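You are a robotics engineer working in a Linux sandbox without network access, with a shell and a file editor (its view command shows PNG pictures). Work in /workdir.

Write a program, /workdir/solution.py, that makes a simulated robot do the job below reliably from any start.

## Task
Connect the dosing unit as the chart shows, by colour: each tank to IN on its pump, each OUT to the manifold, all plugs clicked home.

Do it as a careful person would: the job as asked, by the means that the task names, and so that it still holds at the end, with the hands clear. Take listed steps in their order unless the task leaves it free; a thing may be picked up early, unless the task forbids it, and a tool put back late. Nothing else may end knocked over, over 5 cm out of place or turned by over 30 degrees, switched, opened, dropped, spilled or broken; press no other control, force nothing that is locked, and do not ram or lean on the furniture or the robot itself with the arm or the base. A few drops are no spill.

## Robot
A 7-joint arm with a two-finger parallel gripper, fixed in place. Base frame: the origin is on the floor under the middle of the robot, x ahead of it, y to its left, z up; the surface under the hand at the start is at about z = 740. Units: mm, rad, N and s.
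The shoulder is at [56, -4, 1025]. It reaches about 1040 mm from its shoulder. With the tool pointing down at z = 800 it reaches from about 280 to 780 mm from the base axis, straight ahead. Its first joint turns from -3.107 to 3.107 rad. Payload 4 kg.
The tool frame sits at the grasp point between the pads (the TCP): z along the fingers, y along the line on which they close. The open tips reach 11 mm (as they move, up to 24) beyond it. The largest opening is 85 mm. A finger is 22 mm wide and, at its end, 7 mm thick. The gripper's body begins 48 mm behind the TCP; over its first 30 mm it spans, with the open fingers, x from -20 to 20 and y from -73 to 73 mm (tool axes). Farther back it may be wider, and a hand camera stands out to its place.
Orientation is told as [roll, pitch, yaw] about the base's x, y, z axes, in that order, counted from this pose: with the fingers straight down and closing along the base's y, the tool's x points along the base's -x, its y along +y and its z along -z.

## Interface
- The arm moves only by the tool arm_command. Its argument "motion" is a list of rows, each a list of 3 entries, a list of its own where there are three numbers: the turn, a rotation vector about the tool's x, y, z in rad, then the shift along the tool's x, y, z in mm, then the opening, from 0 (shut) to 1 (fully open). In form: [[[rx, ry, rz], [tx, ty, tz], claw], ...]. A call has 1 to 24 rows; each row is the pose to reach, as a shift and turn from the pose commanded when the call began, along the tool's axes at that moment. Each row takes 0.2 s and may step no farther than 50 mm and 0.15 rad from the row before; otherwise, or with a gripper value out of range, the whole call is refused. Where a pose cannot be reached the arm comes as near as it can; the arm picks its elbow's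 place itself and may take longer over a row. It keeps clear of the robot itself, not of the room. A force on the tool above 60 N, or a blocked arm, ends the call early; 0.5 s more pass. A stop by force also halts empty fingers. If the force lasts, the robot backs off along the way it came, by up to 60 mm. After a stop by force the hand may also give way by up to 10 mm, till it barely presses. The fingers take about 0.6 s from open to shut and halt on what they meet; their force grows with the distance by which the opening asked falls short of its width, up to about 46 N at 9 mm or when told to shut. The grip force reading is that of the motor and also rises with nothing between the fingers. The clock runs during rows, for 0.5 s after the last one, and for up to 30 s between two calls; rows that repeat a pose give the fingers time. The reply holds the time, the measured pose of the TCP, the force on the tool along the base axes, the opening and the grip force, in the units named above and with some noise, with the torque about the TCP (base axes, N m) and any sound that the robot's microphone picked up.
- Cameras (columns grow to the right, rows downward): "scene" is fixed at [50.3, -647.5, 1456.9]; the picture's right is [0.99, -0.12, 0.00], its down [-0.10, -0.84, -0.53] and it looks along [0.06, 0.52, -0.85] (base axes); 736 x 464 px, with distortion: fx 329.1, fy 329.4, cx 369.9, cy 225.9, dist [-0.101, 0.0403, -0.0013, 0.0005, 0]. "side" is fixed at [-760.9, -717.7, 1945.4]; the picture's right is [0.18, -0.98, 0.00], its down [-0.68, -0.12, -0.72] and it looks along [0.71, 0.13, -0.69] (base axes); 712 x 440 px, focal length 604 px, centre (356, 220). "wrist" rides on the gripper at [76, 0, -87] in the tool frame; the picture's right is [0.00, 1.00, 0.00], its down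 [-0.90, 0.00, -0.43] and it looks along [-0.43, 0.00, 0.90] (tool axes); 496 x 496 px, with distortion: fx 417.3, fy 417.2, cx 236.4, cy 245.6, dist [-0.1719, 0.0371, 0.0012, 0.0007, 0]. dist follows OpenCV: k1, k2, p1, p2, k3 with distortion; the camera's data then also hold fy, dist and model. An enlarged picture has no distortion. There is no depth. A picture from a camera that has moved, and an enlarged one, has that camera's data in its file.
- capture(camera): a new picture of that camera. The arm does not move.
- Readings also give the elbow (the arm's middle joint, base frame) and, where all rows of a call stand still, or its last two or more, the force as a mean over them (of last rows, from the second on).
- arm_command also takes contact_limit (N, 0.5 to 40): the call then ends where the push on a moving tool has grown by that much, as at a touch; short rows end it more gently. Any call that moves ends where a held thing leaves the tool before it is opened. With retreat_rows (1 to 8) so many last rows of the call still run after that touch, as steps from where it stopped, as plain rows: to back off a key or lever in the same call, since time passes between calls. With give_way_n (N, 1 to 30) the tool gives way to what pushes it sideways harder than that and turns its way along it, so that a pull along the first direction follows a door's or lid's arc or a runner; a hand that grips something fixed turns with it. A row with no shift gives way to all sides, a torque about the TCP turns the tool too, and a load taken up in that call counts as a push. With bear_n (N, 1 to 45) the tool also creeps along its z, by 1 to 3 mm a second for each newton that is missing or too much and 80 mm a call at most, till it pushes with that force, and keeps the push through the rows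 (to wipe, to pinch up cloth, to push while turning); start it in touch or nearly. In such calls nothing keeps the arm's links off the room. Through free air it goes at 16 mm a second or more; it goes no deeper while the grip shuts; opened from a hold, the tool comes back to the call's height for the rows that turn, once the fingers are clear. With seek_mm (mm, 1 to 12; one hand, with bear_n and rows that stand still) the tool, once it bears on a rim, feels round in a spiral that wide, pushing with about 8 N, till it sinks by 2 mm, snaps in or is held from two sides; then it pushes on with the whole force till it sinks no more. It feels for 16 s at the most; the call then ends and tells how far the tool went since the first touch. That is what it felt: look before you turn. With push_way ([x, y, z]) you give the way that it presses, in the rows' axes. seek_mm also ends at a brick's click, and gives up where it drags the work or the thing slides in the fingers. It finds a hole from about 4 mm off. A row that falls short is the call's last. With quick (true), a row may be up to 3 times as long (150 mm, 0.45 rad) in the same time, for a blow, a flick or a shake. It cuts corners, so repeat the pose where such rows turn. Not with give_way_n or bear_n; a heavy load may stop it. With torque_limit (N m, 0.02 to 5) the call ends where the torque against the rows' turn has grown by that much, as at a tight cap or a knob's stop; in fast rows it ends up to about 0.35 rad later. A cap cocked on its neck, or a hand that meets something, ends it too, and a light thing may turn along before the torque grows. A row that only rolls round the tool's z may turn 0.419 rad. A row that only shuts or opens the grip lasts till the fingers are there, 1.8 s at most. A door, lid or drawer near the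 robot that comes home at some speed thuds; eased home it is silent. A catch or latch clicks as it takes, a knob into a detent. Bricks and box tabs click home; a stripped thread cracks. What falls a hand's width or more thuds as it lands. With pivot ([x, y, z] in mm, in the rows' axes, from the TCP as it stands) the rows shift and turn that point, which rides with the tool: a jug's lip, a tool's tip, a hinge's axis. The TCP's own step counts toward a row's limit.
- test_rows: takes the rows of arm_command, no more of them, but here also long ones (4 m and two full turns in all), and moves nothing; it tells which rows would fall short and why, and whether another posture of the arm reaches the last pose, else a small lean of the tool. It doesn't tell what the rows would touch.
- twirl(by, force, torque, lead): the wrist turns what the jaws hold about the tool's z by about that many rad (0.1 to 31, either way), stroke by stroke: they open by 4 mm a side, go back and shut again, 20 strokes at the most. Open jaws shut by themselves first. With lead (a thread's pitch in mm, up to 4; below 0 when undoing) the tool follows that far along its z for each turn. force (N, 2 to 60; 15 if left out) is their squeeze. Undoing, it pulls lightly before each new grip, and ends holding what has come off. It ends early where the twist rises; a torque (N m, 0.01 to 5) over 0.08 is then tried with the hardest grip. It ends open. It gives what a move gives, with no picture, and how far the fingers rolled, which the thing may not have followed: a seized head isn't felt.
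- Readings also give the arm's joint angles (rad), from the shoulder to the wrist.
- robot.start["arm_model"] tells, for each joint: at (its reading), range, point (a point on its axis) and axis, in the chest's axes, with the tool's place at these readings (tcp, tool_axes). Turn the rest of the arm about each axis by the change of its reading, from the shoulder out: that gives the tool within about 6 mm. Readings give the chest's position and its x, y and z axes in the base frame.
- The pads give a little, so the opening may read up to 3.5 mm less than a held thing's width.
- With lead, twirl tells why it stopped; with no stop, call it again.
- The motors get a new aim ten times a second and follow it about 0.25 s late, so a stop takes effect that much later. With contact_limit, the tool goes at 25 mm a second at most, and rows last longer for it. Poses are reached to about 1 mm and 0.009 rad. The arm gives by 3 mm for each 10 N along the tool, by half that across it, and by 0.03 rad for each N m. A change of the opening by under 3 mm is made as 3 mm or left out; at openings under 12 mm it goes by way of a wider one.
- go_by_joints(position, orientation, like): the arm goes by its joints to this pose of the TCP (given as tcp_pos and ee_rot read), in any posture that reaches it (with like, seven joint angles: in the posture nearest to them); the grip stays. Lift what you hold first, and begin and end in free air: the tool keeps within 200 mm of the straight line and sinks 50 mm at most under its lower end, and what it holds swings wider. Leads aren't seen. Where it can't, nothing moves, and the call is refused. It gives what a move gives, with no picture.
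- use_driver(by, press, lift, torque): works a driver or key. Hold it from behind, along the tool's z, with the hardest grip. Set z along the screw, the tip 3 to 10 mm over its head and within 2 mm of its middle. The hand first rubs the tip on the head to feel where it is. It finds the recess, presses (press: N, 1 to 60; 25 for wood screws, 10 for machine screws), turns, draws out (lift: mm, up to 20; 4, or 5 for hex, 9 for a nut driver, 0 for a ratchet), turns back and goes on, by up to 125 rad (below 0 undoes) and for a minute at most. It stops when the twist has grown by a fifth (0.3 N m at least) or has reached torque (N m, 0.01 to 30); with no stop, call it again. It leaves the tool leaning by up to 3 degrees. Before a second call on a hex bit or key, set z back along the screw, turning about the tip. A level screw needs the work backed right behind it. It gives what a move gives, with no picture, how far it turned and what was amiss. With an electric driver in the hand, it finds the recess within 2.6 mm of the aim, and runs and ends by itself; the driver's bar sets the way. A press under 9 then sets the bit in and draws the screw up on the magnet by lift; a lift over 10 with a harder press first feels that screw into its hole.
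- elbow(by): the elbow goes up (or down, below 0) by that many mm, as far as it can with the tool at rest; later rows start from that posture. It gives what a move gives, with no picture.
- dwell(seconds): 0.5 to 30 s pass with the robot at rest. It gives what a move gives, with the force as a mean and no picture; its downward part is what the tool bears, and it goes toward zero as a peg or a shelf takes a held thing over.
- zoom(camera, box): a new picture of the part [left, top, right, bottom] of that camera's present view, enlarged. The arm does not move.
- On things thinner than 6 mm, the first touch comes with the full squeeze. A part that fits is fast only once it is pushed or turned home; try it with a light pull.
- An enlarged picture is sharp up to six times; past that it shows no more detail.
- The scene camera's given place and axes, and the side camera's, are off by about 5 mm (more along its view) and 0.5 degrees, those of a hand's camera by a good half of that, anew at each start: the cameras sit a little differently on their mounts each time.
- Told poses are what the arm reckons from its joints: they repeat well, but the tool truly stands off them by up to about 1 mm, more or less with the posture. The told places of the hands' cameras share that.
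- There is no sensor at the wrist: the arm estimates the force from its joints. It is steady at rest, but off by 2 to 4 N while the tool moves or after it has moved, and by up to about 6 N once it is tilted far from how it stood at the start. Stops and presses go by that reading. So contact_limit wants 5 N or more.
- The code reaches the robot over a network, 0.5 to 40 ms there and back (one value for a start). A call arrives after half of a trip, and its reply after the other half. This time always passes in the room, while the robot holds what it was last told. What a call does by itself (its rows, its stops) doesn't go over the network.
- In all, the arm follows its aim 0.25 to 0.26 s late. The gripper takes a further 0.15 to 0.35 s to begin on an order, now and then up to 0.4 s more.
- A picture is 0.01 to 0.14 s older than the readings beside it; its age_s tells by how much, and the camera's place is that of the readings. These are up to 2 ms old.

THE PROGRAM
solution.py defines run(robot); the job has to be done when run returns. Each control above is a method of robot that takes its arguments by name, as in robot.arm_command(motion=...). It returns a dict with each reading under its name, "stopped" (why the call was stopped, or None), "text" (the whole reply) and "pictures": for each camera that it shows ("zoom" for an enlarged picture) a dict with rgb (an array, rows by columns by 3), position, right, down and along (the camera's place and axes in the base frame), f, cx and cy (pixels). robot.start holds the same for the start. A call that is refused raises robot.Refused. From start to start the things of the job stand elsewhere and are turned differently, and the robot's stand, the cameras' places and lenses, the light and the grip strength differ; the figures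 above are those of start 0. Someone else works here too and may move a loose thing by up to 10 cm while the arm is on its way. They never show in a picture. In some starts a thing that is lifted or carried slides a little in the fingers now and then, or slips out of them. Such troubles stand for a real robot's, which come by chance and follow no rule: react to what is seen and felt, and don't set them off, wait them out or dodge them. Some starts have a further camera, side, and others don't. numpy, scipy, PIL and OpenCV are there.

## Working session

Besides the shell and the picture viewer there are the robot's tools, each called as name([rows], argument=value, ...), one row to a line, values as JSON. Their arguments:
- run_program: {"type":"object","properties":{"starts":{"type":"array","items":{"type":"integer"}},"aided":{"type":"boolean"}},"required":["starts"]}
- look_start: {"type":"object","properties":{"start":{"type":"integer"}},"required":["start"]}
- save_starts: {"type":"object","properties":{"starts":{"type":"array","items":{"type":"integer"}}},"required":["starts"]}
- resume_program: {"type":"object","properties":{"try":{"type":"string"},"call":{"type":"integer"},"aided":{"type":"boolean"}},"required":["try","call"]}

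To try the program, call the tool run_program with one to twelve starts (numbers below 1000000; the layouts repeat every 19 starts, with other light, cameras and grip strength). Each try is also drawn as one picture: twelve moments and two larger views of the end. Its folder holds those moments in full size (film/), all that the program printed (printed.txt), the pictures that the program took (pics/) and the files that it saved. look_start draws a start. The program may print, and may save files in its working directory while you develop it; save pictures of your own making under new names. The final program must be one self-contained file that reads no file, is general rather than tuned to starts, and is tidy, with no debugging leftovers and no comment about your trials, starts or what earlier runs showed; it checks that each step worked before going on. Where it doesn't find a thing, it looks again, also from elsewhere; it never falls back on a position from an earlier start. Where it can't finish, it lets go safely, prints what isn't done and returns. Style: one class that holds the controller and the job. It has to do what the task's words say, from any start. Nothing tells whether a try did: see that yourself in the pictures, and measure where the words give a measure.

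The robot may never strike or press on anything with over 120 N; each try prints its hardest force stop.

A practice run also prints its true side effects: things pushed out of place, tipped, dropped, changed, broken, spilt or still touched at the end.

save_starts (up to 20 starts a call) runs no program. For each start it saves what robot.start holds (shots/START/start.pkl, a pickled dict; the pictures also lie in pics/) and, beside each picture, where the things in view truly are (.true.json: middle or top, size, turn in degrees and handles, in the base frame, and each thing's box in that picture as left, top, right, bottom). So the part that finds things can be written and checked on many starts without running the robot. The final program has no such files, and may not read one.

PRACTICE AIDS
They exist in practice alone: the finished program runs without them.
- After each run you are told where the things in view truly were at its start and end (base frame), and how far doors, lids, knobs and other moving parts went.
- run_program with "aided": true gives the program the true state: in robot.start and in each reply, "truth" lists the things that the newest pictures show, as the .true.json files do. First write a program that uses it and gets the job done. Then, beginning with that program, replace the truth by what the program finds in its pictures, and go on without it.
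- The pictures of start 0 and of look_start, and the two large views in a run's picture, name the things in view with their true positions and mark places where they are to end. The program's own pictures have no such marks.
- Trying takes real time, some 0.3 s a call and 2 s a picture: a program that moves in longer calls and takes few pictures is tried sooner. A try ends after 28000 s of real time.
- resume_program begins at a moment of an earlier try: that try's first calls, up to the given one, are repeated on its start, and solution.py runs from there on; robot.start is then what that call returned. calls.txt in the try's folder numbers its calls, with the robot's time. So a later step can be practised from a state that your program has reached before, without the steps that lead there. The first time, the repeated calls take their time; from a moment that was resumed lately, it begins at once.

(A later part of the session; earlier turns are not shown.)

```bash
cd /workdir; cat src/e_job.py
```

```text
    # ------------------------------------------------------------------ taking hold

    def grip_at(self, point, yaw, lean, width):
        """The grip whose lowest finger edge is at the bench, or level with a raised point's
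        underside."""
        axes = hand_axes(yaw, lean)
        corner = np.append(point[:2], max(point[2] - GRIP_LOW, self.bench + 0.7))
        opening = BARREL_OPENING if width > 2 * HOSE_RADIUS else HOSE_OPENING
        place = corner - axes @ [FINGER_HALF * np.sign(lean), 0, self.tip_length(width)]
        return Grip(place, axes, opening, width)

    def plug_grip(self, plug):
        """The grip with which a plug can be put in."""
        return self.grip_at(plug.centre - GRIP_BACK * heading(plug.yaw), plug.yaw, LEAN, 2 * BARREL_RADIUS)

    def crowding(self, grip, picture, others):
        """The area, in square mm, that hoses and other plugs take of the fingers' way."""
        gaps = np.arange(grip.width / 2 + 3, grip.opening / 2 + FINGER_THICKNESS + 2, 1.5)
        shape = np.array([(x, side * y, self.tip_length(grip.width))
                          for x in np.arange(-15, 15.1, 1.5) for y in gaps for side in (-1, 1)])
        points = shape @ grip.axes.T + grip.place
        points = points[points[:, 2] < points[:, 2].min() + 12] * [1, 1, 0] + (self.bench + 5) * UP
        taken = sample(picture["any"], self.project(picture, points)) > 0.45
        for other in others:
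            offsets = (points - other.centre)[:, :2]
            along = np.clip(offsets @ other.axis[:2], -BARREL_HALF - COLLAR_LENGTH, BARREL_HALF + NIPPLE_LENGTH)
            taken |= np.linalg.norm(offsets - np.outer(along, other.axis[:2]), axis=1) < COLLAR_RADIUS
        return taken.sum() * 1.5 ** 2

    def is_pinned(self, plug, picture):
        """Whether another hose crosses the front part of a plug."""
        side = np.cross(UP, plug.axis)
        points = np.array([plug.centre + along * plug.axis + across * side
                           for along in np.arange(0, BARREL_HALF + NIPPLE_LENGTH, 2.0) for across in (-12, 12)])
        taken = sample(picture["any"], self.project(picture, points)).reshape(-1, 2) > 0.45
        return bool(taken.any(0).all())

    def hand_fits(self, place, axes, opening):
        return self.clearance(self.hand_points(opening) @ axes.T + place) > 4

    def take_hold(self, grip, leeway):
        """Lowers the open fingers till they touch, at most leeway too high, and shuts them."""
        self.slide(grip.place + 12 * UP, grip.axes, step=6, contact_limit=10)
        for _ in range(2):
            self.slide(grip.place - 4 * UP, grip.axes, step=1.5, contact_limit=7)
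            rest = self.pose()[0][2] - grip.place[2]
            if rest < 2.5:
                break
        if rest > leeway:
            raise Trouble("the fingers came down on something")
        self.slide(grip.place + (rest + 1.0) * UP, grip.axes)
        width = self.set_opening(0.0)
        if not grip.width - 3.5 < width < grip.width + 1.5:
            raise Trouble(f"the fingers shut to {width:.1f} mm instead of {grip.width:.0f} mm")

    def let_go(self, opening):
        """Opens the fingers and draws them back along their own line."""
        self.set_opening(opening)
        place, axes = self.aim
        self.slide(place - 35 * axes[:, 2] + 10 * UP, step=12)

    def lift_clear(self):
        """Raises the fingers over all hoses."""
        place = self.aim[0]
        if place[2] < self.bench + 110:
            self.slide(np.append(place[:2], self.bench + 115), step=20)

    def put_down(self):
        """After a setback: lays down what the fingers may hold, and lifts the hand."""
        self.aim = place, axes = self.pose()
        if self.opening == 0:
            _, out, height = self.to_unit(place + axes[:, 2] * self.tip_length(2 * BARREL_RADIUS))
            if self.state["grip_width"] > 3 and height > 15:
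                self.slide(place + self.unit_axes[:, 1] * max(0.0, 90 - out), step=5, contact_limit=15)
                self.slide(self.aim[0] - (height - 9) * UP, step=5, contact_limit=8)
            self.let_go(max(self.state["grip_width"] + 7, HOSE_OPENING))
        self.lift_clear()

    # ------------------------------------------------------------------ putting a plug in

    def held_at(self, grip, plug):
        """A plug's middle and axis in the tool frame of a grip."""
        return grip.axes.T @ (plug.centre - grip.place), grip.axes.T @ heading(plug.yaw)

    def pose_for(self, held, socket, out, up=0.0):
        """The hand's pose that holds the plug on the socket's axis, so far out from home and up."""
        centre, axis = held
        lean = np.clip(np.arctan2(axis[2], -axis[0]), LEAN - 0.12, LEAN + 0.15)
        axes = hand_axes(self.facing, lean)
        tip = centre + (BARREL_HALF + NIPPLE_LENGTH) * axis
        return socket.place + (NIPPLE_LENGTH - out) * self.inward + up * UP - axes @ tip, axes

    def transfer(self, plug, socket, pinned):
        """The hand's poses from a plug on the bench to just before its socket. A plug that lies
        under a hose is first drawn out backward."""
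        grip = self.plug_grip(plug)
        held = self.held_at(grip, plug)
        freed = grip.place + 3 * UP - heading(plug.yaw) * (35.0 if pinned else 0.0)
        lifted = (freed + (CARRY_HEIGHT - BARREL_RADIUS) * UP
                  + self.unit_axes[:, 1] * max(0.0, 70 - self.to_unit(plug.centre)[1]))
        return [(freed, grip.axes), (lifted, grip.axes),
                self.pose_for(held, socket, 60, CARRY_HEIGHT - SOCKET_HEIGHT), self.pose_for(held, socket, 42, 31)]

    def route(self, plug, socket, pinned=False):
        """The planned way that takes a plug from the bench into its socket, or None."""
        grip = self.plug_grip(plug)
        if not self.hand_fits(grip.place, grip.axes, grip.opening):
            return None
        return self.plan([(grip.place + APPROACH_HEIGHT * UP, grip.axes), *self.transfer(plug, socket, pinned),
                          self.pose_for(self.held_at(grip, plug), socket, 0)], pull=0.05)

    def carry(self, poses):
        """Takes what is held through the poses."""
        found = self.plan([self.aim] + poses, first=self.joints())
        if found is None:
            raise Trouble("found no way for the arm")
        self.follow(found[2], 8.0)

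    def measure_held(self, held, colour):
        """Finds from a close picture how the plug lies in the fingers."""
        self.settle()
        place, axes = self.pose()
        centre, axis = place + axes @ held[0], axes @ held[1]
        picture = self.zoom_on(centre - 4 * axis, 32)
        side = axes[:, 1]
        top = np.cross(axis, side)

        def poses(values):
            return (centre + values[:, :3] @ [axis, top, side],
                    unit(axis + values[:, 3:] @ [top, side]))

        def score(values, progress):
            return (self.rear_match(picture, colour, *poses(values), 1.5 - 1.1 * progress)
                    - ((values / [40, 60, 12, 3, 0.3]) ** 2).sum(1))

        fits = np.array([self.maximise(score, [0, rise, 0, pitch, 0], [3, 2.5, 0.5, 0.08, 0.01], rounds=12)
                         for rise, pitch in ((0, 0), (-5, 0), (5, 0), (0, -0.2), (0, 0.2))])
        best = fits[[score(fits, 1.0).argmax()]]
        if score(best, 0.7)[0] < 0.4:
            raise Trouble("the plug is not seen in the fingers")
        if best[0, 0] < -6 or abs(best[0, 3]) > 0.22:
            raise Trouble("the plug has slid too far in the fingers")
        centre, axis = poses(best)
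        return axes.T @ (centre[0] - place), axes.T @ axis[0]

    def press(self, pivot, force, **options):
        """Presses toward the unit with a force; tells whether a click was heard."""
        heard = len(self.sounds)
        way = self.aim[1].T @ self.inward
        reply = self.robot.arm_command(motion=[[[0, 0, 0], [0, 0, 0], 0.0]] * 3, bear_n=force,
                                       push_way=way.tolist(), pivot=pivot.tolist(), **options)
        self.take(reply, None)
        return "snap" in " ".join(self.sounds[heard:])

    def insert(self, nominal, socket):
        """Brings the held plug into the socket, feeling for the hole if need be, and presses."""
        for seek in (4, 7, 11):
            held = self.measure_held(nominal, socket.colour)
            home = self.pose_for(held, socket, 0)[0]
            heard = len(self.sounds)
            self.slide(*self.pose_for(held, socket, NIPPLE_LENGTH + 16), step=10)
            self.slide(*self.pose_for(held, socket, NIPPLE_LENGTH + 6), step=5)
            self.slide(*self.pose_for(held, socket, 1), step=1.5, contact_limit=8)
            entered = (home - self.pose()[0]) @ self.inward < NIPPLE_LENGTH - 4
            if not entered:
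                self.press(held[0], 20, seek_mm=seek)
            if (home - self.pose()[0]) @ self.inward < NIPPLE_LENGTH - 4:
                for force in PUSH_FORCES:
                    if "snap" in " ".join(self.sounds[heard:]) or self.press(held[0], force):
                        break
                return
            self.slide(self.aim[0] - 16 * self.inward, step=4)
            self.slide(*self.pose_for(held, socket, 42, 31), step=10)
        raise Trouble(f"the plug would not go into {socket}")

    def connect(self, plug, socket, picture, route):
        """Takes a plug from the bench and puts it into the socket."""
        _, joints, way = route
        self.set_opening(BARREL_OPENING)
        self.travel(*way[0][0], joints[0])
        self.settle()
        seen = self.fit_plug(plug, [picture, self.look()], 2.5)
        if seen.score < 0.5 or np.linalg.norm((seen.centre - plug.centre)[:2]) > 8:
            raise Trouble("a plug is no longer where it was seen")
        grip = self.plug_grip(seen)
        self.slide(grip.place + 50 * UP, grip.axes)
        self.take_hold(grip, 3.5)
        freed, *poses = self.transfer(seen, socket, self.is_pinned(plug, picture))
        self.slide(self.aim[0] + freed[0] - grip.place, step=10)
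        self.carry(poses)
        self.doubtful.append(socket)
        self.insert(self.held_at(grip, seen), socket)
        self.let_go(BARREL_OPENING + 3)
        self.settle()
        gap = self.seat_gap(socket)
        self.lift_clear()
        if gap is not None and gap < SEAT_TOLERANCE:
            socket.filled = socket.home = True
            self.doubtful.remove(socket)

    def press_home(self, socket, gap):
        """Takes a plug that is not quite home by its collar and presses on the back of its barrel."""
        axes = hand_axes(self.facing, LEAN)
        corner = np.array([-FINGER_HALF, 0, self.tip_length(2 * COLLAR_RADIUS)])
        place = socket.place - (2 * BARREL_HALF + gap + 2) * self.inward + UP - axes @ corner
        found = self.plan([(place - 70 * axes[:, 2], axes), (place, axes), (place + 12 * self.inward, axes)],
                          pull=0.05)
        if found is None:
            raise Trouble(f"{socket} is out of reach")
        self.set_opening(BARREL_OPENING)
        self.travel(place - 70 * axes[:, 2], axes, found[1][0])
        self.slide(place, axes, step=5, contact_limit=10)
        if self.set_opening(0.0) > 2 * COLLAR_RADIUS - 4:
            self.press(corner, PUSH_FORCES[-1])
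        self.let_go(BARREL_OPENING)
        self.lift_clear()

    def check_sockets(self):
        """Looks at each doubtful socket: is a plug in it, and home? If it is not home, presses it."""
        while self.doubtful:
            here = self.to_unit(self.pose()[0])[0]
            socket = min(self.doubtful, key=lambda s: abs(self.to_unit(s.place)[0] - here))
            socket.filled = True
            for attempt in range(4):
                if not self.faces(socket):
                    self.look_at(socket.place, [(abs(side) + abs(slope - 0.75) + distance / 500, self.facing + side,
                                                 slope, distance, 0.05) for side in (0, -0.25, 0.25)
                                                for slope in (0.6, 0.75, 0.9) for distance in (230, 270)])
                gap = self.seat_gap(socket)
                if gap is None or gap < SEAT_TOLERANCE or attempt == 3:
                    break
                self.press_home(socket, gap)
            socket.filled, socket.home = gap is not None, gap is not None and gap < SEAT_TOLERANCE
            self.doubtful = [other for other in self.doubtful if other is not socket]

    def faces(self, socket):
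        """Whether the camera now has a good close view of a plug in this socket."""
        camera = self.present_camera()
        sight = socket.place - 30 * self.inward - camera["position"]
        return (self.opening == FULL_OPENING and np.linalg.norm(sight) < 300
                and 0.45 < unit(sight) @ self.inward < 0.85 and abs(unit(sight) @ camera["right"]) < 0.24
                and abs(unit(sight) @ camera["down"]) < 0.35)

    # ------------------------------------------------------------------ moving a plug to a better place

    def free_room(self, plug, others, pictures):
        """A map of the distance to the nearest hose or plug, this plug and its hose left out."""
        points = self.map_points()
        taken, nearest = np.ones(MAP_SHAPE, bool), np.full(MAP_SHAPE, np.inf)
        for picture in pictures:
            away = np.linalg.norm((points - self.camera(picture)[0])[..., :2], axis=-1)
            better = self.shows(picture, points) & (away < nearest)
            nearest[better] = away[better]
            taken[better] = sample(picture["any"], self.project(picture, points[better])) > 0.45
        taken = taken.astype(np.uint8)

        def draw(line, value, width):
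            cells = (self.to_unit(np.array(line))[:, :2] - MAP_CORNER) / MAP_CELL
            cv2.polylines(taken, [np.round(cells).astype(np.int32)], False, value, int(width / MAP_CELL))

        draw([plug.centre + BARREL_HALF * plug.axis, plug.tail], 0, 22)
        if plug.hose is not None:
            draw(plug.hose[:len(plug.hose) // 2], 0, 12)
        for other in others:
            draw([other.centre + (BARREL_HALF + NIPPLE_LENGTH) * other.axis, other.tail], 1, 10)
        return cv2.distanceTransform(1 - taken, cv2.DIST_L2, 5) * MAP_CELL

    def good_spots(self, plug, socket, room):
        """Poses on the bench, the best first, from which the plug can be taken to its socket."""
        start, goal = self.to_unit(plug.centre), self.to_unit(socket.place)
        along, out, yaw = (grid.ravel() for grid in np.meshgrid(
            start[0] + np.arange(-200, 201, 10), np.arange(60, 251, 10),
            self.facing + np.radians(np.arange(-60, 61, 15))))
        centres = (np.column_stack([along, out, np.full(len(out), BARREL_RADIUS)]) @ self.unit_axes.T
                   + np.append(self.origin, self.bench))
        axes = heading(yaw)
        line = centres[:, None] + axes[:, None] * [[-30], [-12], [0], [20]]
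        gaps = (sample(room, (self.to_unit(line)[..., :2] - MAP_CORNER) / MAP_CELL) + [12, 0, 4, 14]).min(1)
        wrists = centres + (self.lengths[2] + 24) * heading(yaw + np.pi, np.pi / 2 - LEAN)
        span = np.linalg.norm(wrists - self.shoulder, axis=1)
        track = plug.centre + (centres - plug.centre)[:, None] * np.linspace(0, 1, 40)[:, None]
        crossed = sample(room, (self.to_unit(track)[..., :2] - MAP_CORNER) / MAP_CELL) < 4
        cost = (np.maximum(0, 42 - gaps) / 10 + np.maximum(0, 27 - gaps) / 2
                + 0.4 * (crossed[:, 1:] & ~crossed[:, :-1]).sum(1)
                + np.hypot(along - start[0], out - start[1]) / 120 + np.abs(along - goal[0]) / 400
                + wrap(yaw - plug.yaw) ** 2 + 0.5 * (yaw - self.facing) ** 2
                + np.maximum(0, 300 - span) / 15 + np.maximum(0, 85 - out) / 20
                + np.maximum(0, np.abs(along - self.middle) - self.middle - 80) / 10 + self.reluctance(centres))
        if isinstance(plug.mate, Socket):
            slack = HOSE_LENGTH - np.linalg.norm(centres - 24 * axes - self.seated_plug(plug.mate).tail, axis=1)
            cost += np.maximum(0, 110 - slack) / 8
        spots = []
        for i in np.argsort(cost)[:250]:
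            spot = Plug(plug.colour, centres[i], axes[i], -cost[i])
            if (all(np.linalg.norm(spot.centre - s.centre) > 25 or abs(spot.yaw - s.yaw) > 0.4 for s in spots)
                    and self.route(spot, socket)):
                spots.append(spot)
                if len(spots) == 5:
                    break
        return spots

    def reluctance(self, points):
        """A cost for points near which something has gone wrong before."""
        return sum(0.8 * (np.linalg.norm((points - place)[..., :2], axis=-1) < 14) for place in self.setbacks)

    def spare_grips(self, plug, others, picture):
        """Grips on a plug's barrel or its hose, the best first."""
        holds = [(0.0, plug.centre + shift * plug.axis, plug.yaw, 2 * BARREL_RADIUS) for shift in (-9, -3, 3, 9)]
        hose = self.track(self.trace(picture, plug, 34))
        for i in range(3, len(hose) - 2):
            way = hose[i - 2] - hose[i + 2]
            holds.append((0.6 + i / 7, hose[i], np.arctan2(way[1], way[0]), 2 * HOSE_RADIUS))
        grips = []
        for drawback, point, yaw, width in holds:
            own = sample(picture["tint"][plug.colour], self.project(picture, point[None]))[0]
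            for facing in (yaw, yaw + np.pi):
                for lean in (0.0, 0.35, -0.35):
                    grip = self.grip_at(point, facing, lean, width)
                    if self.hand_fits(grip.place, grip.axes, grip.opening):
                        grips.append((drawback + abs(lean) + 0.1 * abs(wrap(facing - self.facing))
                                      + 3 * (own < 0.5) + self.reluctance(point)
                                      + min(self.crowding(grip, picture, others), 60) / (24 if width > BARREL_RADIUS else 12),
                                      point, grip))
        return sorted(grips, key=lambda option: option[0])

    def relocate(self, plug, socket, others, pictures):
        """Moves a plug that cannot be taken as it lies to a free spot."""
        picture = pictures[-1]
        spots = self.good_spots(plug, socket, self.free_room(plug, others, pictures))
        grips = self.spare_grips(plug, others, picture)[:25]
        pinned = self.is_pinned(plug, picture)
        for _, point, grip, spot in sorted(((cost - spot.score, point, grip, spot) for cost, point, grip in grips
                                            for spot in spots), key=lambda option: option[0]):
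            swivel = turn(2, wrap(spot.yaw - plug.yaw))
            drop = spot.centre + swivel @ (grip.place - plug.centre) + UP, swivel @ grip.axes
            if not self.hand_fits(*drop, grip.opening):
                continue
            if (isinstance(plug.mate, Socket) and np.linalg.norm(drop[0] - self.seated_plug(plug.mate).tail)
                    > HOSE_LENGTH - 50 - np.linalg.norm(point - plug.tail)):
                continue
            freed = grip.place + 3 * UP - (40.0 if pinned else 0.0) * heading(plug.yaw)
            poses = [(grip.place + APPROACH_HEIGHT * UP, grip.axes), (freed, grip.axes), (freed + 45 * UP, grip.axes),
                     (drop[0] + 45 * UP, drop[1]), (drop[0] + 14 * UP, drop[1])]
            found = self.plan(poses, pull=0.05)
            if found and all(self.hand_fits(*pose, grip.opening) for pose, _ in found[2]):
                self.setbacks.append(point)
                return self.shift(grip, poses, found[1][0], spot)
        raise Trouble("found no way to move a plug")

    def shift(self, grip, poses, joints, spot):
        """Takes hold, carries through the poses, and lays down what is held."""
        self.set_opening(grip.opening)
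        self.travel(*poses[0], joints)
        self.slide(grip.place + 50 * UP, grip.axes)
        self.take_hold(grip, 8.0)
        raised = (self.aim[0][2] - grip.place[2]) * UP
        self.slide(poses[1][0] + raised, step=10)
        self.carry(poses[2:])
        self.slide(poses[-1][0] - 14 * UP + raised, step=2, contact_limit=7)
        self.let_go(grip.opening)
        self.lift_clear()

    # ------------------------------------------------------------------ the job

    def choices(self, plugs, pictures):
        """What could be done next, as (cost, plug, socket). Hoses are taken from the middle of the
        unit outward, and the inner end first, so that the other end comes to lie in the open."""
        begun = {s.colour for s in self.sockets if s.filled and not s.partner.filled}
        for plug in plugs:
            if isinstance(plug.mate, Socket):
                yield self.reluctance(plug.centre) - 20, plug, plug.mate.partner
            elif plug.mate or plug.colour not in begun:
                picture = min(pictures, key=lambda p: np.linalg.norm((self.camera(p)[0] - plug.centre)[:2]))
                others = [other for other in plugs if other is not plug]
                here = self.to_unit((plug.centre + (plug.mate or plug).centre) / 2)[0]
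                twins = [self.to_unit(other.centre)[0] for other in others
                         if other.colour == plug.colour and other is not plug.mate and plug.mate]
                wanted = here + (1000 * np.sign(here - np.mean(twins)) if twins else 0)
                free = [s for s in self.sockets if s.colour == plug.colour and not (s.filled or s.partner.filled)]
                free.sort(key=lambda s: abs(self.to_unit((s.place + s.partner.place) / 2)[0] - wanted))
                cost = (abs(here - self.middle) / 50 + self.reluctance(plug.centre) + 0.15 * plug.covered
                        + (0 if plug.mate else 3 * (len(pictures) - 1))
                        + 1.0 * (self.crowding(self.plug_grip(plug), picture, others) > 8))
                for socket in free[:2]:
                    near, far = self.to_unit(socket.place)[0], self.to_unit(socket.partner.place)[0]
                    yield (cost + 20 * ((far - near) * self.hose_side(plug) < 0)
                           + (abs(near - self.middle) - abs(far - self.middle)) / 300
                           + 0.6 * (self.route(plug, socket) is None), plug, socket)

    @staticmethod
    def hose_side(plug):
        """Whether a plug's hose bends round to its right (1) or its left (-1); 0 if unknown."""
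        if plug.hose is None:
            return 0
        legs = np.diff(plug.hose, axis=0)
        return np.sign(wrap(np.diff(np.arctan2(legs[:, 1], legs[:, 0]))).sum())

    def choose(self):
        """Looks at the bench till it is clear which plug goes next, and into which socket."""
        empty = [s for s in self.sockets if not s.filled]
        begun = [s for s in empty if s.partner.filled]
        links = [self.to_unit((s.place + s.partner.place) / 2)[0] - self.middle for s in empty]
        if begun:
            first = self.to_unit(0.6 * begun[0].place + 0.4 * begun[0].partner.place)[0]
        else:
            inner = min(links, key=abs)
            first = self.middle + (0 if abs(inner) < 115 else 230 * np.sign(inner))
        options = []
        for plugs, pictures in self.survey(first):
            options = sorted(self.choices(plugs, pictures), key=lambda option: option[0])
            if options and (options[0][2] in begun if begun else options[0][1].mate or len(pictures) >= 3):
                break
        if not options:
            raise Trouble("found no plug to go on with")
        return *options[0][1:], pictures

    def advance(self):
        """Puts one plug in, or moves one to where it can be taken."""
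        plug, socket, pictures = self.choose()
        try:
            plug, others, picture = self.inspect(plug)
            route = self.route(plug, socket, self.is_pinned(plug, picture))
            if (route and self.crowding(self.plug_grip(plug), picture, others) <= 8
                    and self.reluctance(plug.centre) < 1.5):
                self.connect(plug, socket, picture, route)
            else:
                self.relocate(plug, socket, others, pictures + [picture])
        except Trouble:
            self.setbacks.append(plug.centre)
            raise

    def run(self):
        self.calibrate(self.find_sockets())
        failures, checked = 0, False
        for _ in range(30):
            try:
                if any("pop" in sound for sound in self.sounds):
                    self.sounds.clear()
                    self.doubtful += [socket for socket in self.sockets if socket.filled]
                self.check_sockets()
                if not all(socket.filled for socket in self.sockets):
                    checked = False
                    self.advance()
                elif checked:
                    break
                else:
                    self.doubtful, checked = list(self.sockets), True
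                failures = 0
            except Trouble as trouble:
                print(f"Trying again: {trouble}.")
                failures += 1
                self.put_down()
                if failures > 3:
                    break
        self.look_down(self.from_unit(self.middle, 150, 0), 500)
```

```bash
cd /workdir; cat src/c_unit.py
```

```text
    # ------------------------------------------------------------------ pictures

    def read_camera(self):
        """Takes the camera's mounting and its white balance from the first picture."""
        picture = self.state["pictures"]["wrist"]
        place, axes = self.pose()
        self.mount = axes.T @ (picture["position"] - place)
        self.camera_axes = {name: axes.T @ picture[name] for name in ("right", "down", "along")}
        self.lens = {name: picture[name] for name in ("f", "fy", "cx", "cy", "dist") if name in picture}
        self.picture_size = np.array(picture["rgb"].shape[1::-1])
        pixels = picture["rgb"].reshape(-1, 3).astype(np.float32)
        pale = pixels[(pixels.min(1) > 0.72 * pixels.max(1)) & (pixels.max(1) > 130)]
        white = np.median(pale, axis=0) if len(pale) > 2000 else np.ones(3, np.float32)
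        self.white_gain = white.mean() / white / 255

    def look(self, box=None):
        """A wrist picture, or an enlarged part, with a map of how strong each hose colour is."""
        if box is None:
            picture = dict(self.robot.capture(camera="wrist")["pictures"]["wrist"])
        else:
            picture = dict(self.robot.zoom(camera="wrist", box=box)["pictures"]["zoom"])
        return self.develop(picture)

    def develop(self, picture):
        balanced = (picture["rgb"] * self.white_gain).astype(np.float32)
        hue, saturation, value = cv2.split(cv2.cvtColor(balanced, cv2.COLOR_RGB2HSV))
        off = np.abs((hue - HUES[:, None, None] + 180) % 360 - 180)
        picture["tint"] = (np.clip((HUE_WIDTHS[:, None, None] - off) / 6, 0, 1)
                           * np.clip((saturation - 0.15) / (SATURATIONS[:, None, None] - 0.15), 0, 1)
                           * np.clip((value - 0.08) / 0.07, 0, 1)).astype(np.float32)
        picture["any"] = picture["tint"].max(0)
        return picture

    def camera(self, picture, error=None):
        """Place and axes (right, down, along) of a picture's camera, with its error undone."""
        error = self.camera_error if error is None else error
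        axes = np.column_stack([picture["right"], picture["down"], picture["along"]])
        return picture["position"] + axes @ error[:3], axes @ cv2.Rodrigues(error[3:])[0]

    def project(self, picture, points, error=None):
        """Pixels of base frame points."""
        place, axes = self.camera(picture, error)
        local = (points - place) @ axes
        depth = np.maximum(local[..., 2], 1.0)
        x, y = np.clip(local[..., 0] / depth, -2, 2), np.clip(local[..., 1] / depth, -2, 2)
        k1, k2, p1, p2, k3 = picture.get("dist", np.zeros(5))
        r2 = x * x + y * y
        gain = 1 + r2 * (k1 + r2 * (k2 + r2 * k3))
        x, y = (x * gain + 2 * p1 * x * y + p2 * (r2 + 2 * x * x),
                y * gain + p1 * (r2 + 2 * y * y) + 2 * p2 * x * y)
        return np.stack([picture["cx"] + picture["f"] * x,
                         picture["cy"] + picture.get("fy", picture["f"]) * y], -1)

    def unproject(self, picture, pixel, height):
        """The point at a height that a pixel shows."""
        matrix = np.array([[picture["f"], 0, picture["cx"]],
                           [0, picture.get("fy", picture["f"]), picture["cy"]], [0, 0, 1]])
        flat = cv2.undistortPoints(np.array([[pixel]], float), matrix,
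                                   np.array(picture.get("dist", np.zeros(5)), float))[0, 0]
        place, axes = self.camera(picture)
        ray = axes @ np.append(flat, 1.0)
        return place + ray * (height - place[2]) / min(ray[2], -1e-3)

    def look_at(self, target, views):
        """Goes to the best view of a point that can be reached safely, and takes a picture.

        A view is (drawback, yaw, slope of the line of sight from straight down, its length, how
        far the point lies above the picture's middle as an angle).
        """
        shape = self.hand_points(FULL_OPENING)
        gaze = np.arctan2(-self.camera_axes["along"][0], self.camera_axes["along"][2])
        options = []
        for drawback, yaw, slope, distance, high in views:
            axes = hand_axes(yaw, slope + high - gaze)
            place = target - distance * heading(yaw, slope - np.pi / 2) - axes @ self.mount
            joints, cost = self.postures(place, axes)
            cost = drawback + 0.5 * cost + 0.25 * np.abs(joints - self.joints()).sum(1)
            points = shape @ axes.T + place
            if (np.isfinite(cost).any() and points[:, 2].min() > self.bench + 80
                    and self.clearance(points) > 30):
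                options.append((cost.min(), place, axes, joints[cost.argmin()]))
        trouble = Trouble("found no place to look from")
        for _, place, axes, joints in sorted(options, key=lambda option: option[0])[:3]:
            try:
                self.travel(place, axes, joints)
            except Trouble as failure:
                trouble = failure
                continue
            self.set_opening(FULL_OPENING)
            return self.look()
        raise trouble

    # ------------------------------------------------------------------ finding the sockets

    def find_rings(self, picture):
        """Rough places of the coloured socket rings in a picture, as (colour, point)."""
        rings = []
        for colour, tint in enumerate(picture["tint"]):
            for level in (0.35, 0.5, 0.65):
                contours, nesting = cv2.findContours((tint > level).astype(np.uint8),
                                                     cv2.RETR_CCOMP, cv2.CHAIN_APPROX_NONE)
                for hole, links in zip(contours, nesting[0] if contours else ()):
                    rim = contours[links[3]]
                    if links[3] < 0 or len(hole) < 8 or len(rim) < 20:
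                        continue
                    pixel, sizes, _ = cv2.fitEllipse(rim)
                    point = self.unproject(picture, pixel, self.bench + SOCKET_HEIGHT)
                    size = max(sizes) * ((point - picture["position"]) @ picture["along"]) / picture["f"]
                    if (0.12 < cv2.contourArea(hole) / cv2.contourArea(rim) < 0.65
                            and 17 < size < 33
                            and np.linalg.norm(hole.mean((0, 1)) - pixel) < 0.12 * max(sizes)
                            and not any(c == colour and np.linalg.norm(p - point) < 10
                                        for c, p in rings)):
                        rings.append((colour, point))
        return rings

    @staticmethod
    def row_of(rings):
        """The longest straight row among the sighted rings: its rings, middle and direction."""
        points = np.array([point[:2] for _, point in rings]).reshape(-1, 2)
        best = np.zeros(len(points), bool)
        for i, start in enumerate(points):
            for end in points[:i]:
                if np.linalg.norm(end - start) > 40:
                    near = np.abs((points - start) @ (unit(end - start)[::-1] * [1, -1])) < 14
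                    best = near if near.sum() > best.sum() else best
        if best.sum() < 3:
            return [], None, None
        middle = points[best].mean(0)
        direction = np.linalg.svd(points[best] - middle)[2][0]
        direction *= np.sign(direction @ [middle[1], -middle[0]])
        row = []
        for colour, point in sorted((ring for ring, near in zip(rings, best) if near),
                                    key=lambda ring: ring[1][:2] @ direction):
            if row and row[-1][0] == colour and np.linalg.norm(row[-1][1][-1] - point) < 20:
                row[-1][1].append(point)
            else:
                row.append((colour, [point]))
        return [(colour, np.mean(seen, axis=0)) for colour, seen in row], middle, direction

    def find_sockets(self):
        """Looks around until the row of twelve sockets is seen, and names them."""
        rings, pictures = [], []
        place = self.pose()[0]
        focus = np.arctan2(place[1], place[0])
        for radius, slope, distance, offset in ((600, 0.6, 430, 0), (640, 0.75, 450, 12),
                                                (540, 0.55, 400, 6)):
            bearings = list(np.radians(np.arange(-120, 121, 24) + offset))
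            while bearings:
                bearing = min(bearings, key=lambda b: abs(b - focus))
                bearings.remove(bearing)
                target = radius * heading(bearing) + (self.bench + SOCKET_HEIGHT) * UP
                try:
                    picture = self.look_at(target, [(abs(side), bearing + side, slope, distance, 0.05)
                                                    for side in (0, -0.3, 0.3)])
                except Trouble:
                    continue
                pictures.append(picture)
                rings += self.find_rings(picture)
                row, middle, direction = self.row_of(rings)
                if all(sum(c == colour for c, _ in row) == len(ROLES) for colour in range(3)):
                    self.name_sockets(row, direction)
                    return pictures
                if row:
                    focus = np.arctan2(middle[1], middle[0])
                    if abs(bearing - focus) > 1.1:
                        break
        raise Trouble("the twelve sockets were not found")

    def name_sockets(self, row, direction):
        """Each colour's rings run tank, IN, OUT, manifold; the tanks stand farther apart."""
        gaps = [np.linalg.norm(row[a][1] - row[b][1]) for a, b in ((0, 2), (-1, -3))]
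        roles = ROLES if gaps[0] > gaps[1] else ROLES[::-1]
        for colour in range(3):
            places = [point for c, point in row if c == colour]
            four = [Socket(colour, role, place) for role, place in zip(roles, places)]
            for i, socket in enumerate(four):
                socket.partner = four[i ^ 1]
            self.sockets += four
        self.set_unit_frame(direction)

    def set_unit_frame(self, direction):
        places = np.array([socket.place for socket in self.sockets])
        middle = places.mean(0)
        along = np.linalg.svd(places[:, :2] - middle[:2])[2][0]
        along = np.append(along * np.sign(along @ direction), 0.0)
        self.unit_axes = np.column_stack([along, np.cross(along, UP), UP])
        self.origin = (middle + along * ((places - middle) @ along).min())[:2]
        self.bench = middle[2] - SOCKET_HEIGHT
        self.inward = -self.unit_axes[:, 1]
        self.facing = np.arctan2(self.inward[1], self.inward[0])
        self.middle = self.to_unit(places)[:, 0].max() / 2

    def ring_pixel(self, picture, socket):
        """The exact pixel of a socket's middle, or None where its ring is not seen whole."""
        angles = np.arange(32) * np.pi / 16
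        spokes = np.outer(np.cos(angles), self.unit_axes[:, 0]) + np.outer(np.sin(angles), UP)
        tint, centre = picture["tint"][socket.colour], socket.place
        inner, outer = RING_RADII

        def strength(centres, radius):
            return sample(tint, self.project(picture, centres[..., None, :] + radius * spokes))

        steps = np.arange(-9.0, 9.1, 1.0)
        grid = centre + (steps[:, None, None] * self.unit_axes[:, 0]
                         + 1.5 * steps[:, None] * UP).reshape(-1, 3)
        match = (2 * strength(grid, (inner + outer) / 2) - strength(grid, inner - 2.5)
                 - strength(grid, outer + 2.5)).mean(1)
        centre = grid[match.argmax()]
        band = strength(centre, (inner + outer) / 2)
        if match.max() < 0.6 or band.min() < 0.5 * np.median(band):
            return None
        radii = np.arange(inner - 2.5, outer + 2.6, 0.25)
        for _ in range(3):
            profile = np.array([strength(centre, radius) for radius in radii])
            if profile.max(0).min() < 0.3:
                return None
            profile = np.clip(profile / profile.max(0) - 0.3, 0, 0.4)
            middle = radii @ profile / profile.sum(0)
            centre = centre + 2 * (middle @ spokes) / len(spokes)
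        return self.project(picture, centre)

    def calibrate(self, pictures):
        """Views the sockets from several sides; solves their places and the camera's error."""
        length = 2 * self.middle
        stations = [(0.08, 0.7, 0.75), (0.3, 0.7, 1.0), (0.55, 0.7, 0.75),
                    (0.45, -0.7, 0.75), (0.7, -0.7, 1.0), (0.92, -0.7, 0.75)]
        if self.to_unit(self.pose()[0])[0] > length / 2:
            stations.reverse()
        for share, side, slope in stations:
            views = [(2 * (1 - part) + abs(steep - slope) + distance / 200,
                      self.facing + part * side, steep, distance, high)
                     for part in (1, 0.6, 0.2) for steep in (0.6, 0.75, 1.0)
                     for distance in (210, 260) for high in (0.05, 0.3)]
            try:
                pictures.append(self.look_at(self.from_unit(share * length, 0, SOCKET_HEIGHT), views))
            except Trouble:
                continue
        self.adjust(pictures)

    def adjust(self, pictures):
        for _ in range(2):
            seen = []
            for picture in pictures:
                pixels = {i: self.ring_pixel(picture, s) for i, s in enumerate(self.sockets)}
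                pixels = {i: pixel for i, pixel in pixels.items() if pixel is not None}
                if pixels:
                    seen.append((picture, list(pixels), np.array(list(pixels.values()))))
            guess = np.array([socket.place for socket in self.sockets])
            spread = np.array([2.0, 2.0, 3.0, 0.005, 0.005, 0.005])

            def misfit(values):
                error, places = values[:6] * spread, guess + values[6:42].reshape(-1, 3)
                slips = values[42:].reshape(-1, 3)
                local = self.to_unit(places)
                trend = np.polyval(np.polyfit(local[:, 0], local[:, 1], 1), local[:, 0])
                return np.concatenate(
                    [values[:6], values[6:42] / 30, slips.ravel() / 0.4,
                     (local[:, 2] - local[:, 2].mean()) / 0.5, (local[:, 1] - trend) / 0.7]
                    + [(self.project(picture, places[which] + slip, error) - pixels).ravel() / 0.3
                       for (picture, which, pixels), slip in zip(seen, slips)])

            fit = least_squares(misfit, np.zeros(42 + 3 * len(seen)), loss="soft_l1", f_scale=2.0,
                                max_nfev=12)
            self.camera_error = fit.x[:6] * spread
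            for socket, place in zip(self.sockets, guess + fit.x[6:42].reshape(-1, 3)):
                socket.place = place
            self.set_unit_frame(self.unit_axes[:2, 0])
```

```bash
cd /workdir; cat src/d_see.py; cat dev/off.py dev/ed.py
```

```text
    # ------------------------------------------------------------------ finding plugs and hoses

    def shows(self, picture, points):
        """Whether the points lie in a picture that was taken with open fingers, clear of them."""
        height, width = picture["any"].shape
        column, row = np.moveaxis(self.project(picture, points), -1, 0)
        behind_finger = ((np.abs(column - picture["cx"]) > 0.26 * picture["f"])
                         & (row > picture["cy"] + 0.1 * picture["f"]))
        return (column > 2) & (column < width - 3) & (row > 2) & (row < height - 15) & ~behind_finger

    def map_points(self):
        rows, columns = np.indices(MAP_SHAPE)
        local = np.dstack([np.dstack([columns, rows]) * MAP_CELL + MAP_CORNER,
                           np.full(MAP_SHAPE, BARREL_RADIUS)])
        return local @ self.unit_axes.T + np.append(self.origin, self.bench)

    def edge_steps(self, picture, colour, edges, outward, margin):
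        """How much the colour drops across edge points; under another hose a point counts less."""
        inside = self.project(picture, edges - margin * outward)
        own = sample(picture["tint"][colour], inside)
        beyond = sample(picture["tint"][colour], self.project(picture, edges + margin * outward))
        return own - beyond + 0.4 * (sample(picture["any"], inside) - own)

    def sight_frame(self, picture, centres, axes):
        """For plugs in a picture: the cosine between axis and line of sight, the way across the
        plug, the way from its axis to the side that faces the camera, and its axis as seen."""
        sight = unit(centres - self.camera(picture)[0])
        side = unit(np.cross(axes, sight))
        return ((axes * sight).sum(1)[:, None, None], side[:, None], np.cross(axes, side)[:, None],
                np.cross(sight, side)[:, None])

    def outline_match(self, picture, colour, centres, axes, margin):
        """How well barrels of these poses match a picture: colour inside, none outside."""
        slant, side, top, ahead = self.sight_frame(picture, centres, axes)
        centres, axes = centres[:, None], axes[:, None]
        lengths = np.linspace(-0.8, 0.8, 6)[:, None] * BARREL_HALF
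        across = np.array([-0.85, -0.75, -0.45, 0.0, 0.45, 0.75, 0.85])[:, None]
        bulge = np.sqrt(1 - across ** 2)
        edges, outward, weights = [], [], []
        for sign in (-1, 1):
            edges += [centres + lengths * axes + sign * BARREL_RADIUS * side,
                      centres + sign * BARREL_HALF * axes
                      + BARREL_RADIUS * (across * side + sign * np.sign(slant) * bulge * top)]
            outward += [sign * side + 0 * lengths,
                        unit(np.abs(slant) * across * side + sign * bulge * ahead)]
            hidden = (sign * slant[:, 0] < -0.25) & (np.abs(across.T) < 0.7)
            weights += [np.ones((len(centres), len(lengths))), np.where(hidden, 0.0, 0.8)]
        edges, outward, weights = (np.concatenate(v, 1) for v in (edges, outward, weights))
        return (self.edge_steps(picture, colour, edges, outward, margin) * weights).sum(1) / weights.sum(1)

    def rear_match(self, picture, colour, centres, axes, margin, front=True):
        """How well plugs of these poses match a close picture from behind: at the foot of the
        collar, the end of the hose and, with front, the barrel's far rim."""
        slant, side, top, ahead = self.sight_frame(picture, centres, axes)
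        arcs = [(-BARREL_HALF, COLLAR_RADIUS, -1, np.linspace(-1.45, 1.45, 13)),
                (-BARREL_HALF - COLLAR_LENGTH, HOSE_RADIUS, 1, np.linspace(-0.9, 0.9, 7)),
                (BARREL_HALF - 0.5, BARREL_RADIUS - 0.1, 1, np.linspace(-0.8, 0.8, 9))]
        edges, outward = [], []
        for length, radius, sign, angles in arcs[:2 + front]:
            across, bulge = np.sin(angles)[:, None], np.cos(angles)[:, None]
            edges.append((centres + length * axes)[:, None] + radius * (across * side + bulge * top))
            outward.append(sign * unit(slant * across * side + bulge * ahead))
        return self.edge_steps(picture, colour, np.concatenate(edges, 1), np.concatenate(outward, 1),
                               margin).mean(1)

    @staticmethod
    def maximise(score, start, spread, rounds=9, count=160):
        """Random search that narrows in on the best values. The score function gets rows of values
        and how far the search is (0 to 1)."""
        random = np.random.default_rng(0)
        middle, shape = np.array(start, float), np.diag(np.square(spread, dtype=float))
        for progress in np.linspace(0, 1, rounds):
            trials = np.vstack([middle, random.multivariate_normal(middle, shape, count)])
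            best = trials[np.argsort(-score(trials, progress))[:count // 8]]
            shape = 0.7 * (best - middle).T @ (best - middle) / len(best) + 0.15 * shape
            middle = best.mean(0)
        return middle

    def fit_plug(self, plug, pictures, reach):
        """The plug's pose that best fits the pictures. From one picture it is taken to lie flat;
        two also give its height and pitch. Its score is that of the worse picture."""
        free = float(len(pictures) > 1)

        def matches(values, margin):
            axes = heading(values[:, 3], values[:, 4])
            return np.array([self.outline_match(picture, plug.colour, values[:, :3], axes, margin)
                             for picture in pictures])

        values = self.maximise(
            lambda v, progress: (matches(v, 2.4 - 1.4 * progress).mean(0) - 0.3 * v[:, 4] ** 2
                                 - 0.05 * np.maximum(0, self.bench + BARREL_RADIUS - 2 - v[:, 2])),
            [*plug.centre, plug.yaw, 0.0], [reach, reach, 4 * free, 0.15, 0.1 * free], rounds=10)
        return replace(plug, centre=values[:3], axis=heading(values[3], values[4]),
                       score=matches(values[None], 2.2).min())

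    def find_plugs(self, picture):
        """The loose plugs that a picture from above shows whole."""
        points = self.map_points()
        pixels, shown = self.project(picture, points).astype(np.float32), self.shows(picture, points)
        seated = np.array([self.on_bench(picture, s.place - BARREL_HALF * self.inward)
                           for s in self.sockets if s.filled]).reshape(-1, 3)
        shifts = np.array([(x, y, 0) for x in range(-8, 9, 2) for y in range(-8, 9, 2)], float)
        yaws = np.tile(np.arange(18) * np.pi / 18, len(shifts))
        shifts = np.repeat(shifts, 18, axis=0)
        plugs = []
        for colour, tint in enumerate(picture["tint"]):
            thick = cv2.GaussianBlur(cv2.remap(tint, pixels, None, cv2.INTER_LINEAR), (0, 0), 5 / MAP_CELL)
            for spot in points[shown & (thick > 0.45) & (thick == cv2.dilate(thick, np.ones((7, 7))))]:
                match = self.outline_match(picture, colour, spot + shifts, heading(yaws), 2.2)
                best = match.argmax()
                if match[best] < 0.4:
                    continue
                plug = self.fit_plug(Plug(colour, spot + shifts[best], heading(yaws[best])), [picture], 1.5)
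                around = plug.centre + 36 * heading(plug.yaw + np.array([-0.3, 0.3, np.pi - 0.3, np.pi + 0.3]))
                necks = plug.centre + np.array([along * plug.axis + across * np.cross(UP, plug.axis)
                                                for along in (-19, 19) for across in (-7, -3.5, 0, 3.5, 7)])
                if (plug.score > 0.5 and self.shows(picture, around).all()
                        and sample(tint, self.project(picture, necks)).mean() < 0.29
                        and (np.linalg.norm(seated - plug.centre, axis=1) > 14).all()
                        and self.to_unit(plug.centre)[1] > 4):
                    plugs.append(self.point_forward(picture, plug))
        return self.distinct(sorted(plugs, key=lambda plug: -plug.score))

    @staticmethod
    def distinct(plugs):
        """The plugs without those that repeat an earlier one."""
        return [plug for i, plug in enumerate(plugs)
                if all(np.linalg.norm(plug.centre - other.centre) > 13 or other.colour != plug.colour
                       for other in plugs[:i])]

    def on_bench(self, picture, point, height=BARREL_RADIUS):
        """Where a raised point seems to lie in a picture, were it this high over the bench."""
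        eye = self.camera(picture)[0]
        return eye + (point - eye) * (self.bench + height - eye[2]) / (point[2] - eye[2])

    def point_forward(self, picture, plug):
        """Turns a found barrel so that its hose is behind it."""
        def hose_behind(option):
            root = option.tail - np.outer([1.5, 2.5, 3.5], option.axis)
            return (self.trace(picture, option, 12)[-1][2].max()
                    + 6 * sample(picture["tint"][plug.colour], self.project(picture, root)).mean())

        return max(plug, replace(plug, axis=-plug.axis), key=hose_behind)

    def trace(self, picture, plug, steps):
        """Beam search along a plug's hose. For each step it gives the places, headings and scores
        of the best tracks, and for each track the one of the step before that it goes on from."""
        turns = np.linspace(-0.32, 0.32, 11)
        places = (self.on_bench(picture, plug.tail, HOSE_RADIUS + 1)
                  + np.outer([-2, 0, 2], np.cross(UP, plug.axis)))
        yaws, scores, bends = np.full(3, plug.yaw + np.pi), np.zeros(3), np.zeros(3)
        layers = [(places, yaws, scores, np.arange(3))]
        for _ in range(steps):
            parents = np.repeat(np.arange(len(yaws)), len(turns))
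            change = np.tile(turns, len(yaws))
            yaws = yaws[parents] + change
            places = places[parents] + TRACE_STEP * heading(yaws)
            probes = places[:, None] + heading(yaws + np.pi / 2)[:, None] * [[-1.6], [0], [1.6]]
            pixels = self.project(picture, probes)
            own = sample(picture["tint"][plug.colour], pixels).mean(1)
            other = sample(picture["any"], pixels).mean(1) - own
            gain = np.where(self.shows(picture, places), 2.2 * own + 1.4 * other - 1.0, -0.1)
            scores = scores[parents] + gain - 3 * change ** 2 - 4 * (change - bends[parents]) ** 2
            order = np.argsort(-scores)[:1500]
            cells = np.round(np.column_stack([places[order, :2] / 2.5, yaws[order] / 0.13]))
            keep = order[np.sort(np.unique(cells @ [1e8, 1e4, 1], return_index=True)[1])[:260]]
            places, yaws, scores, bends = places[keep], yaws[keep], scores[keep], change[keep]
            layers.append((places, yaws, scores, parents[keep]))
        return layers

    @staticmethod
    def track(layers, index=None):
        """The points of one track of a beam search, by default the best one."""
        index = layers[-1][2].argmax() if index is None else index
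        points = []
        for places, _, _, parents in reversed(layers):
            points.append(places[index])
            index = parents[index]
        return np.array(points[::-1])

    def seated_plug(self, socket):
        return Plug(socket.colour, socket.place - BARREL_HALF * self.inward, self.inward)

    def joins(self, picture, plug, ends):
        """For each end that the plug's hose can be followed to: (score, plug, end, hose)."""
        layers = self.trace(picture, plug, int(HOSE_LENGTH / TRACE_STEP) + 8)
        found = []
        for end in ends:
            other = self.seated_plug(end) if isinstance(end, Socket) else end
            tail = self.on_bench(picture, other.tail, HOSE_RADIUS + 1)
            best = (-np.inf, 0, 0)
            for step in range(len(layers) - 20, len(layers)):
                places, yaws, scores, _ = layers[step]
                total = (scores - (np.linalg.norm(places - tail, axis=1) / 3) ** 2
                         - 6 * wrap(yaws - other.yaw) ** 2) / step
                total -= ((step * TRACE_STEP - HOSE_LENGTH) / 70) ** 2
                best = max(best, (total.max(), step, total.argmax()))
            if best[0] > 0.25:
                found.append((best[0], plug, end, self.track(layers[:best[1] + 1], best[2])))
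        return found

    def pair_up(self, plugs, pictures):
        """Gives each plug its hose and what is at its other end: a plug or a filled socket."""
        for colour in range(3):
            own = [plug for plug in plugs if plug.colour == colour]
            sockets = [s for s in self.sockets if s.colour == colour]
            ends = own + [s for s in sockets if s.filled and not s.partner.filled]
            found = [(*join, picture) for plug in own for picture in pictures
                     if self.shows(picture, plug.tail)
                     for join in self.joins(picture, plug, [end for end in ends if end is not plug])]
            for _, plug, end, hose, picture in sorted(found, key=lambda join: -join[0]):
                if plug in ends and end in ends:
                    ends = [other for other in ends if other not in (plug, end)]
                    pixels = self.project(picture, hose)
                    covered = (sample(picture["any"], pixels) - sample(picture["tint"][colour], pixels)).sum()
                    plug.mate, plug.hose, plug.covered = end, hose, covered
                    if end in own:
                        end.mate, end.hose, end.covered = plug, hose[::-1], covered
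            if len(ends) == 2 and len(own) == sum(not s.filled for s in sockets):
                for plug, end in (ends, ends[::-1]):
                    if plug in own:
                        plug.mate = end

    def look_down(self, target, distance):
        """A picture from as nearly straight above the target as the arm can take."""
        return self.look_at(target, [(2 * abs(side) + 4 * slope + 6 * (1 - share), self.facing + side,
                                      slope, share * distance, 0.1)
                                     for side in (0, -0.3, 0.3, -0.7, 0.7)
                                     for slope in (0.0, 0.12, 0.24, 0.36, 0.5)
                                     for share in (1, 0.9, 0.8)])

    def survey(self, first):
        """Views the bench from ever more places, beginning at one so far along the unit. After
        each view it yields the loose plugs and the pictures so far."""
        stations = [(first, 150)]
        for group in (((-270, 150), (0, 150), (270, 150)), ((-135, 230), (135, 230), (-480, 180), (480, 180))):
            stations += sorted(((self.middle + offset, out) for offset, out in group
                                if np.hypot(self.middle + offset - first, out - 150) > 70),
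                               key=lambda station: abs(station[0] - first))
        sightings, pictures = [], []
        for along, out in stations:
            try:
                picture = self.look_down(self.from_unit(along, out, 0), 500)
            except Trouble:
                continue
            pictures.append(picture)
            eye = self.camera(picture)[0]
            sightings += [(np.linalg.norm(plug.centre[:2] - eye[:2]), plug) for plug in self.find_plugs(picture)]
            plugs = [replace(plug) for plug in
                     self.distinct([plug for _, plug in sorted(sightings, key=lambda seen: seen[0])])]
            self.pair_up(plugs, pictures)
            yield plugs, pictures

    def inspect(self, plug):
        """Looks at a plug from straight above; gives it anew, the other plugs and the picture."""
        picture = self.look_down(plug.centre, 330)
        plugs = self.find_plugs(picture)
        same = [p for p in plugs if p.colour == plug.colour and np.linalg.norm(p.centre - plug.centre) < 15]
        if not same:
            raise Trouble("a plug is no longer where it was seen")
        found = replace(plug, centre=same[0].centre, axis=same[0].axis, score=same[0].score)
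        return found, [p for p in plugs if p is not same[0]], picture

    def present_camera(self):
        place, axes = self.pose()
        return dict(self.lens, position=place + axes @ self.mount,
                    **{name: axes @ way for name, way in self.camera_axes.items()})

    def zoom_on(self, point, reach):
        """An enlarged picture of what lies within reach of a point."""
        camera = self.present_camera()
        half = self.lens["f"] * reach / np.linalg.norm(point - camera["position"])
        middle = np.clip(self.project(camera, point), half, self.picture_size - half)
        return self.look([int(edge) for edge in (*(middle - half), *(middle + half))])

    def seat_gap(self, socket):
        """How far the plug in a socket stands out from its home; None where none is seen. The
        camera has to look from behind the plug."""
        picture = self.zoom_on(socket.place - 28 * self.inward, 32)
        gaps = np.arange(-2.0, NIPPLE_LENGTH, 0.2)
        centres = socket.place - np.outer(BARREL_HALF + gaps, self.inward)
        axes = np.tile(self.inward, (len(gaps), 1))
        match = np.max([self.rear_match(picture, socket.colour, centres + shift * self.unit_axes[:, 0],
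                                        axes, 0.8, front=False) for shift in np.arange(-1.5, 1.6, 0.5)], axis=0)
        return float(np.median(gaps[match > match.max() - 0.08])) if match.max() > 0.4 else None

import sys,json,glob,pickle,os,re; sys.path.insert(0,'/workdir/dev'); sys.path.insert(0,'/workdir')
import numpy as np, cv2
from show import mont
import types
S=types.ModuleType('S'); sys.modules['S']=S
exec(compile(''.join(open(f).read() for f in sorted(glob.glob('/workdir/src/*.py'))),'solution.py','exec'),S.__dict__)
np.set_printoptions(precision=2, suppress=True, linewidth=170)
class Fake:
    def __init__(s,start): s.start=start
def loadpic(f):
    d=json.load(open(f[:-4]+'.json')); d={k:(np.array(v) if isinstance(v,list) else v) for k,v in d.items()}
    d['rgb']=cv2.imread(f)[...,::-1].copy(); d['name']=os.path.basename(f); return d
def pics(run,kind=''):
    fs=[f for f in glob.glob(run+'/pics/*.png') if ('wrist' in f or 'zoom' in f) and '/000_' not in f and kind in f]
    return sorted(fs,key=lambda f:int(os.path.basename(f).split('_')[0]))
def load(run,call=0):
    """job as saved at the last dump at or before call (first dump if none)"""
    n=int(re.search(r'start(\d+)',run).group(1))
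    st=pickle.load(open(f'/workdir/shots/{n%19}/start.pkl','rb'))
    st['pictures']['wrist']=loadpic(run+'/pics/000_wrist.png')
    job=S.DosingJob(Fake(st))
    ds=sorted(glob.glob(run+'/job*.pkl')); ok=[f for f in ds if f.endswith('job.pkl') or int(f[-8:-4])<=call] or ds[:1]
    if ok:
        d=pickle.load(open(ok[-1],'rb')); socks=d.pop('sockets'); job.__dict__.update(d)
        job.sockets=[S.Socket(**s) if isinstance(s,dict) else S.Socket(*s) for s in socks]
        for i,s in enumerate(job.sockets): s.partner=job.sockets[i^1]
    return job,pics(run)
def bycall(run):
    """call number -> picture file"""
    cs=[int(l.split()[0]) for l in open(run+'/calls.txt') if l.split()[-1] in('capture','zoom')]
    return dict(zip(cs,pics(run)))
def toolpose(job,p):
    A=np.column_stack([job.camera_axes[k] for k in('right','down','along')])
    return A
def truth(run):
    n=int(re.search(r'start(\d+)',run).group(1))
    return json.load(open(f'/workdir/shots/{n%19}/pics/000_side.true.json'))['things']
def sub(f,a,b,n=1):
    s=open(f).read(); assert s.count(a)>=1,(f,a); open(f,'w').write(s.replace(a,b) if n==0 else s.replace(a,b,n))
def between(f,a,b,new):
    s=open(f).read(); i=s.index(a); j=s.index(b,i) if b else len(s); open(f,'w').write(s[:i]+new+s[j:])
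A,B,C,D,E_,H=['/workdir/'+f for f in('src/a_head.py','src/b_arm.py','src/c_unit.py','src/d_see.py','src/e_job.py','dev/z_dbg.py')]
```

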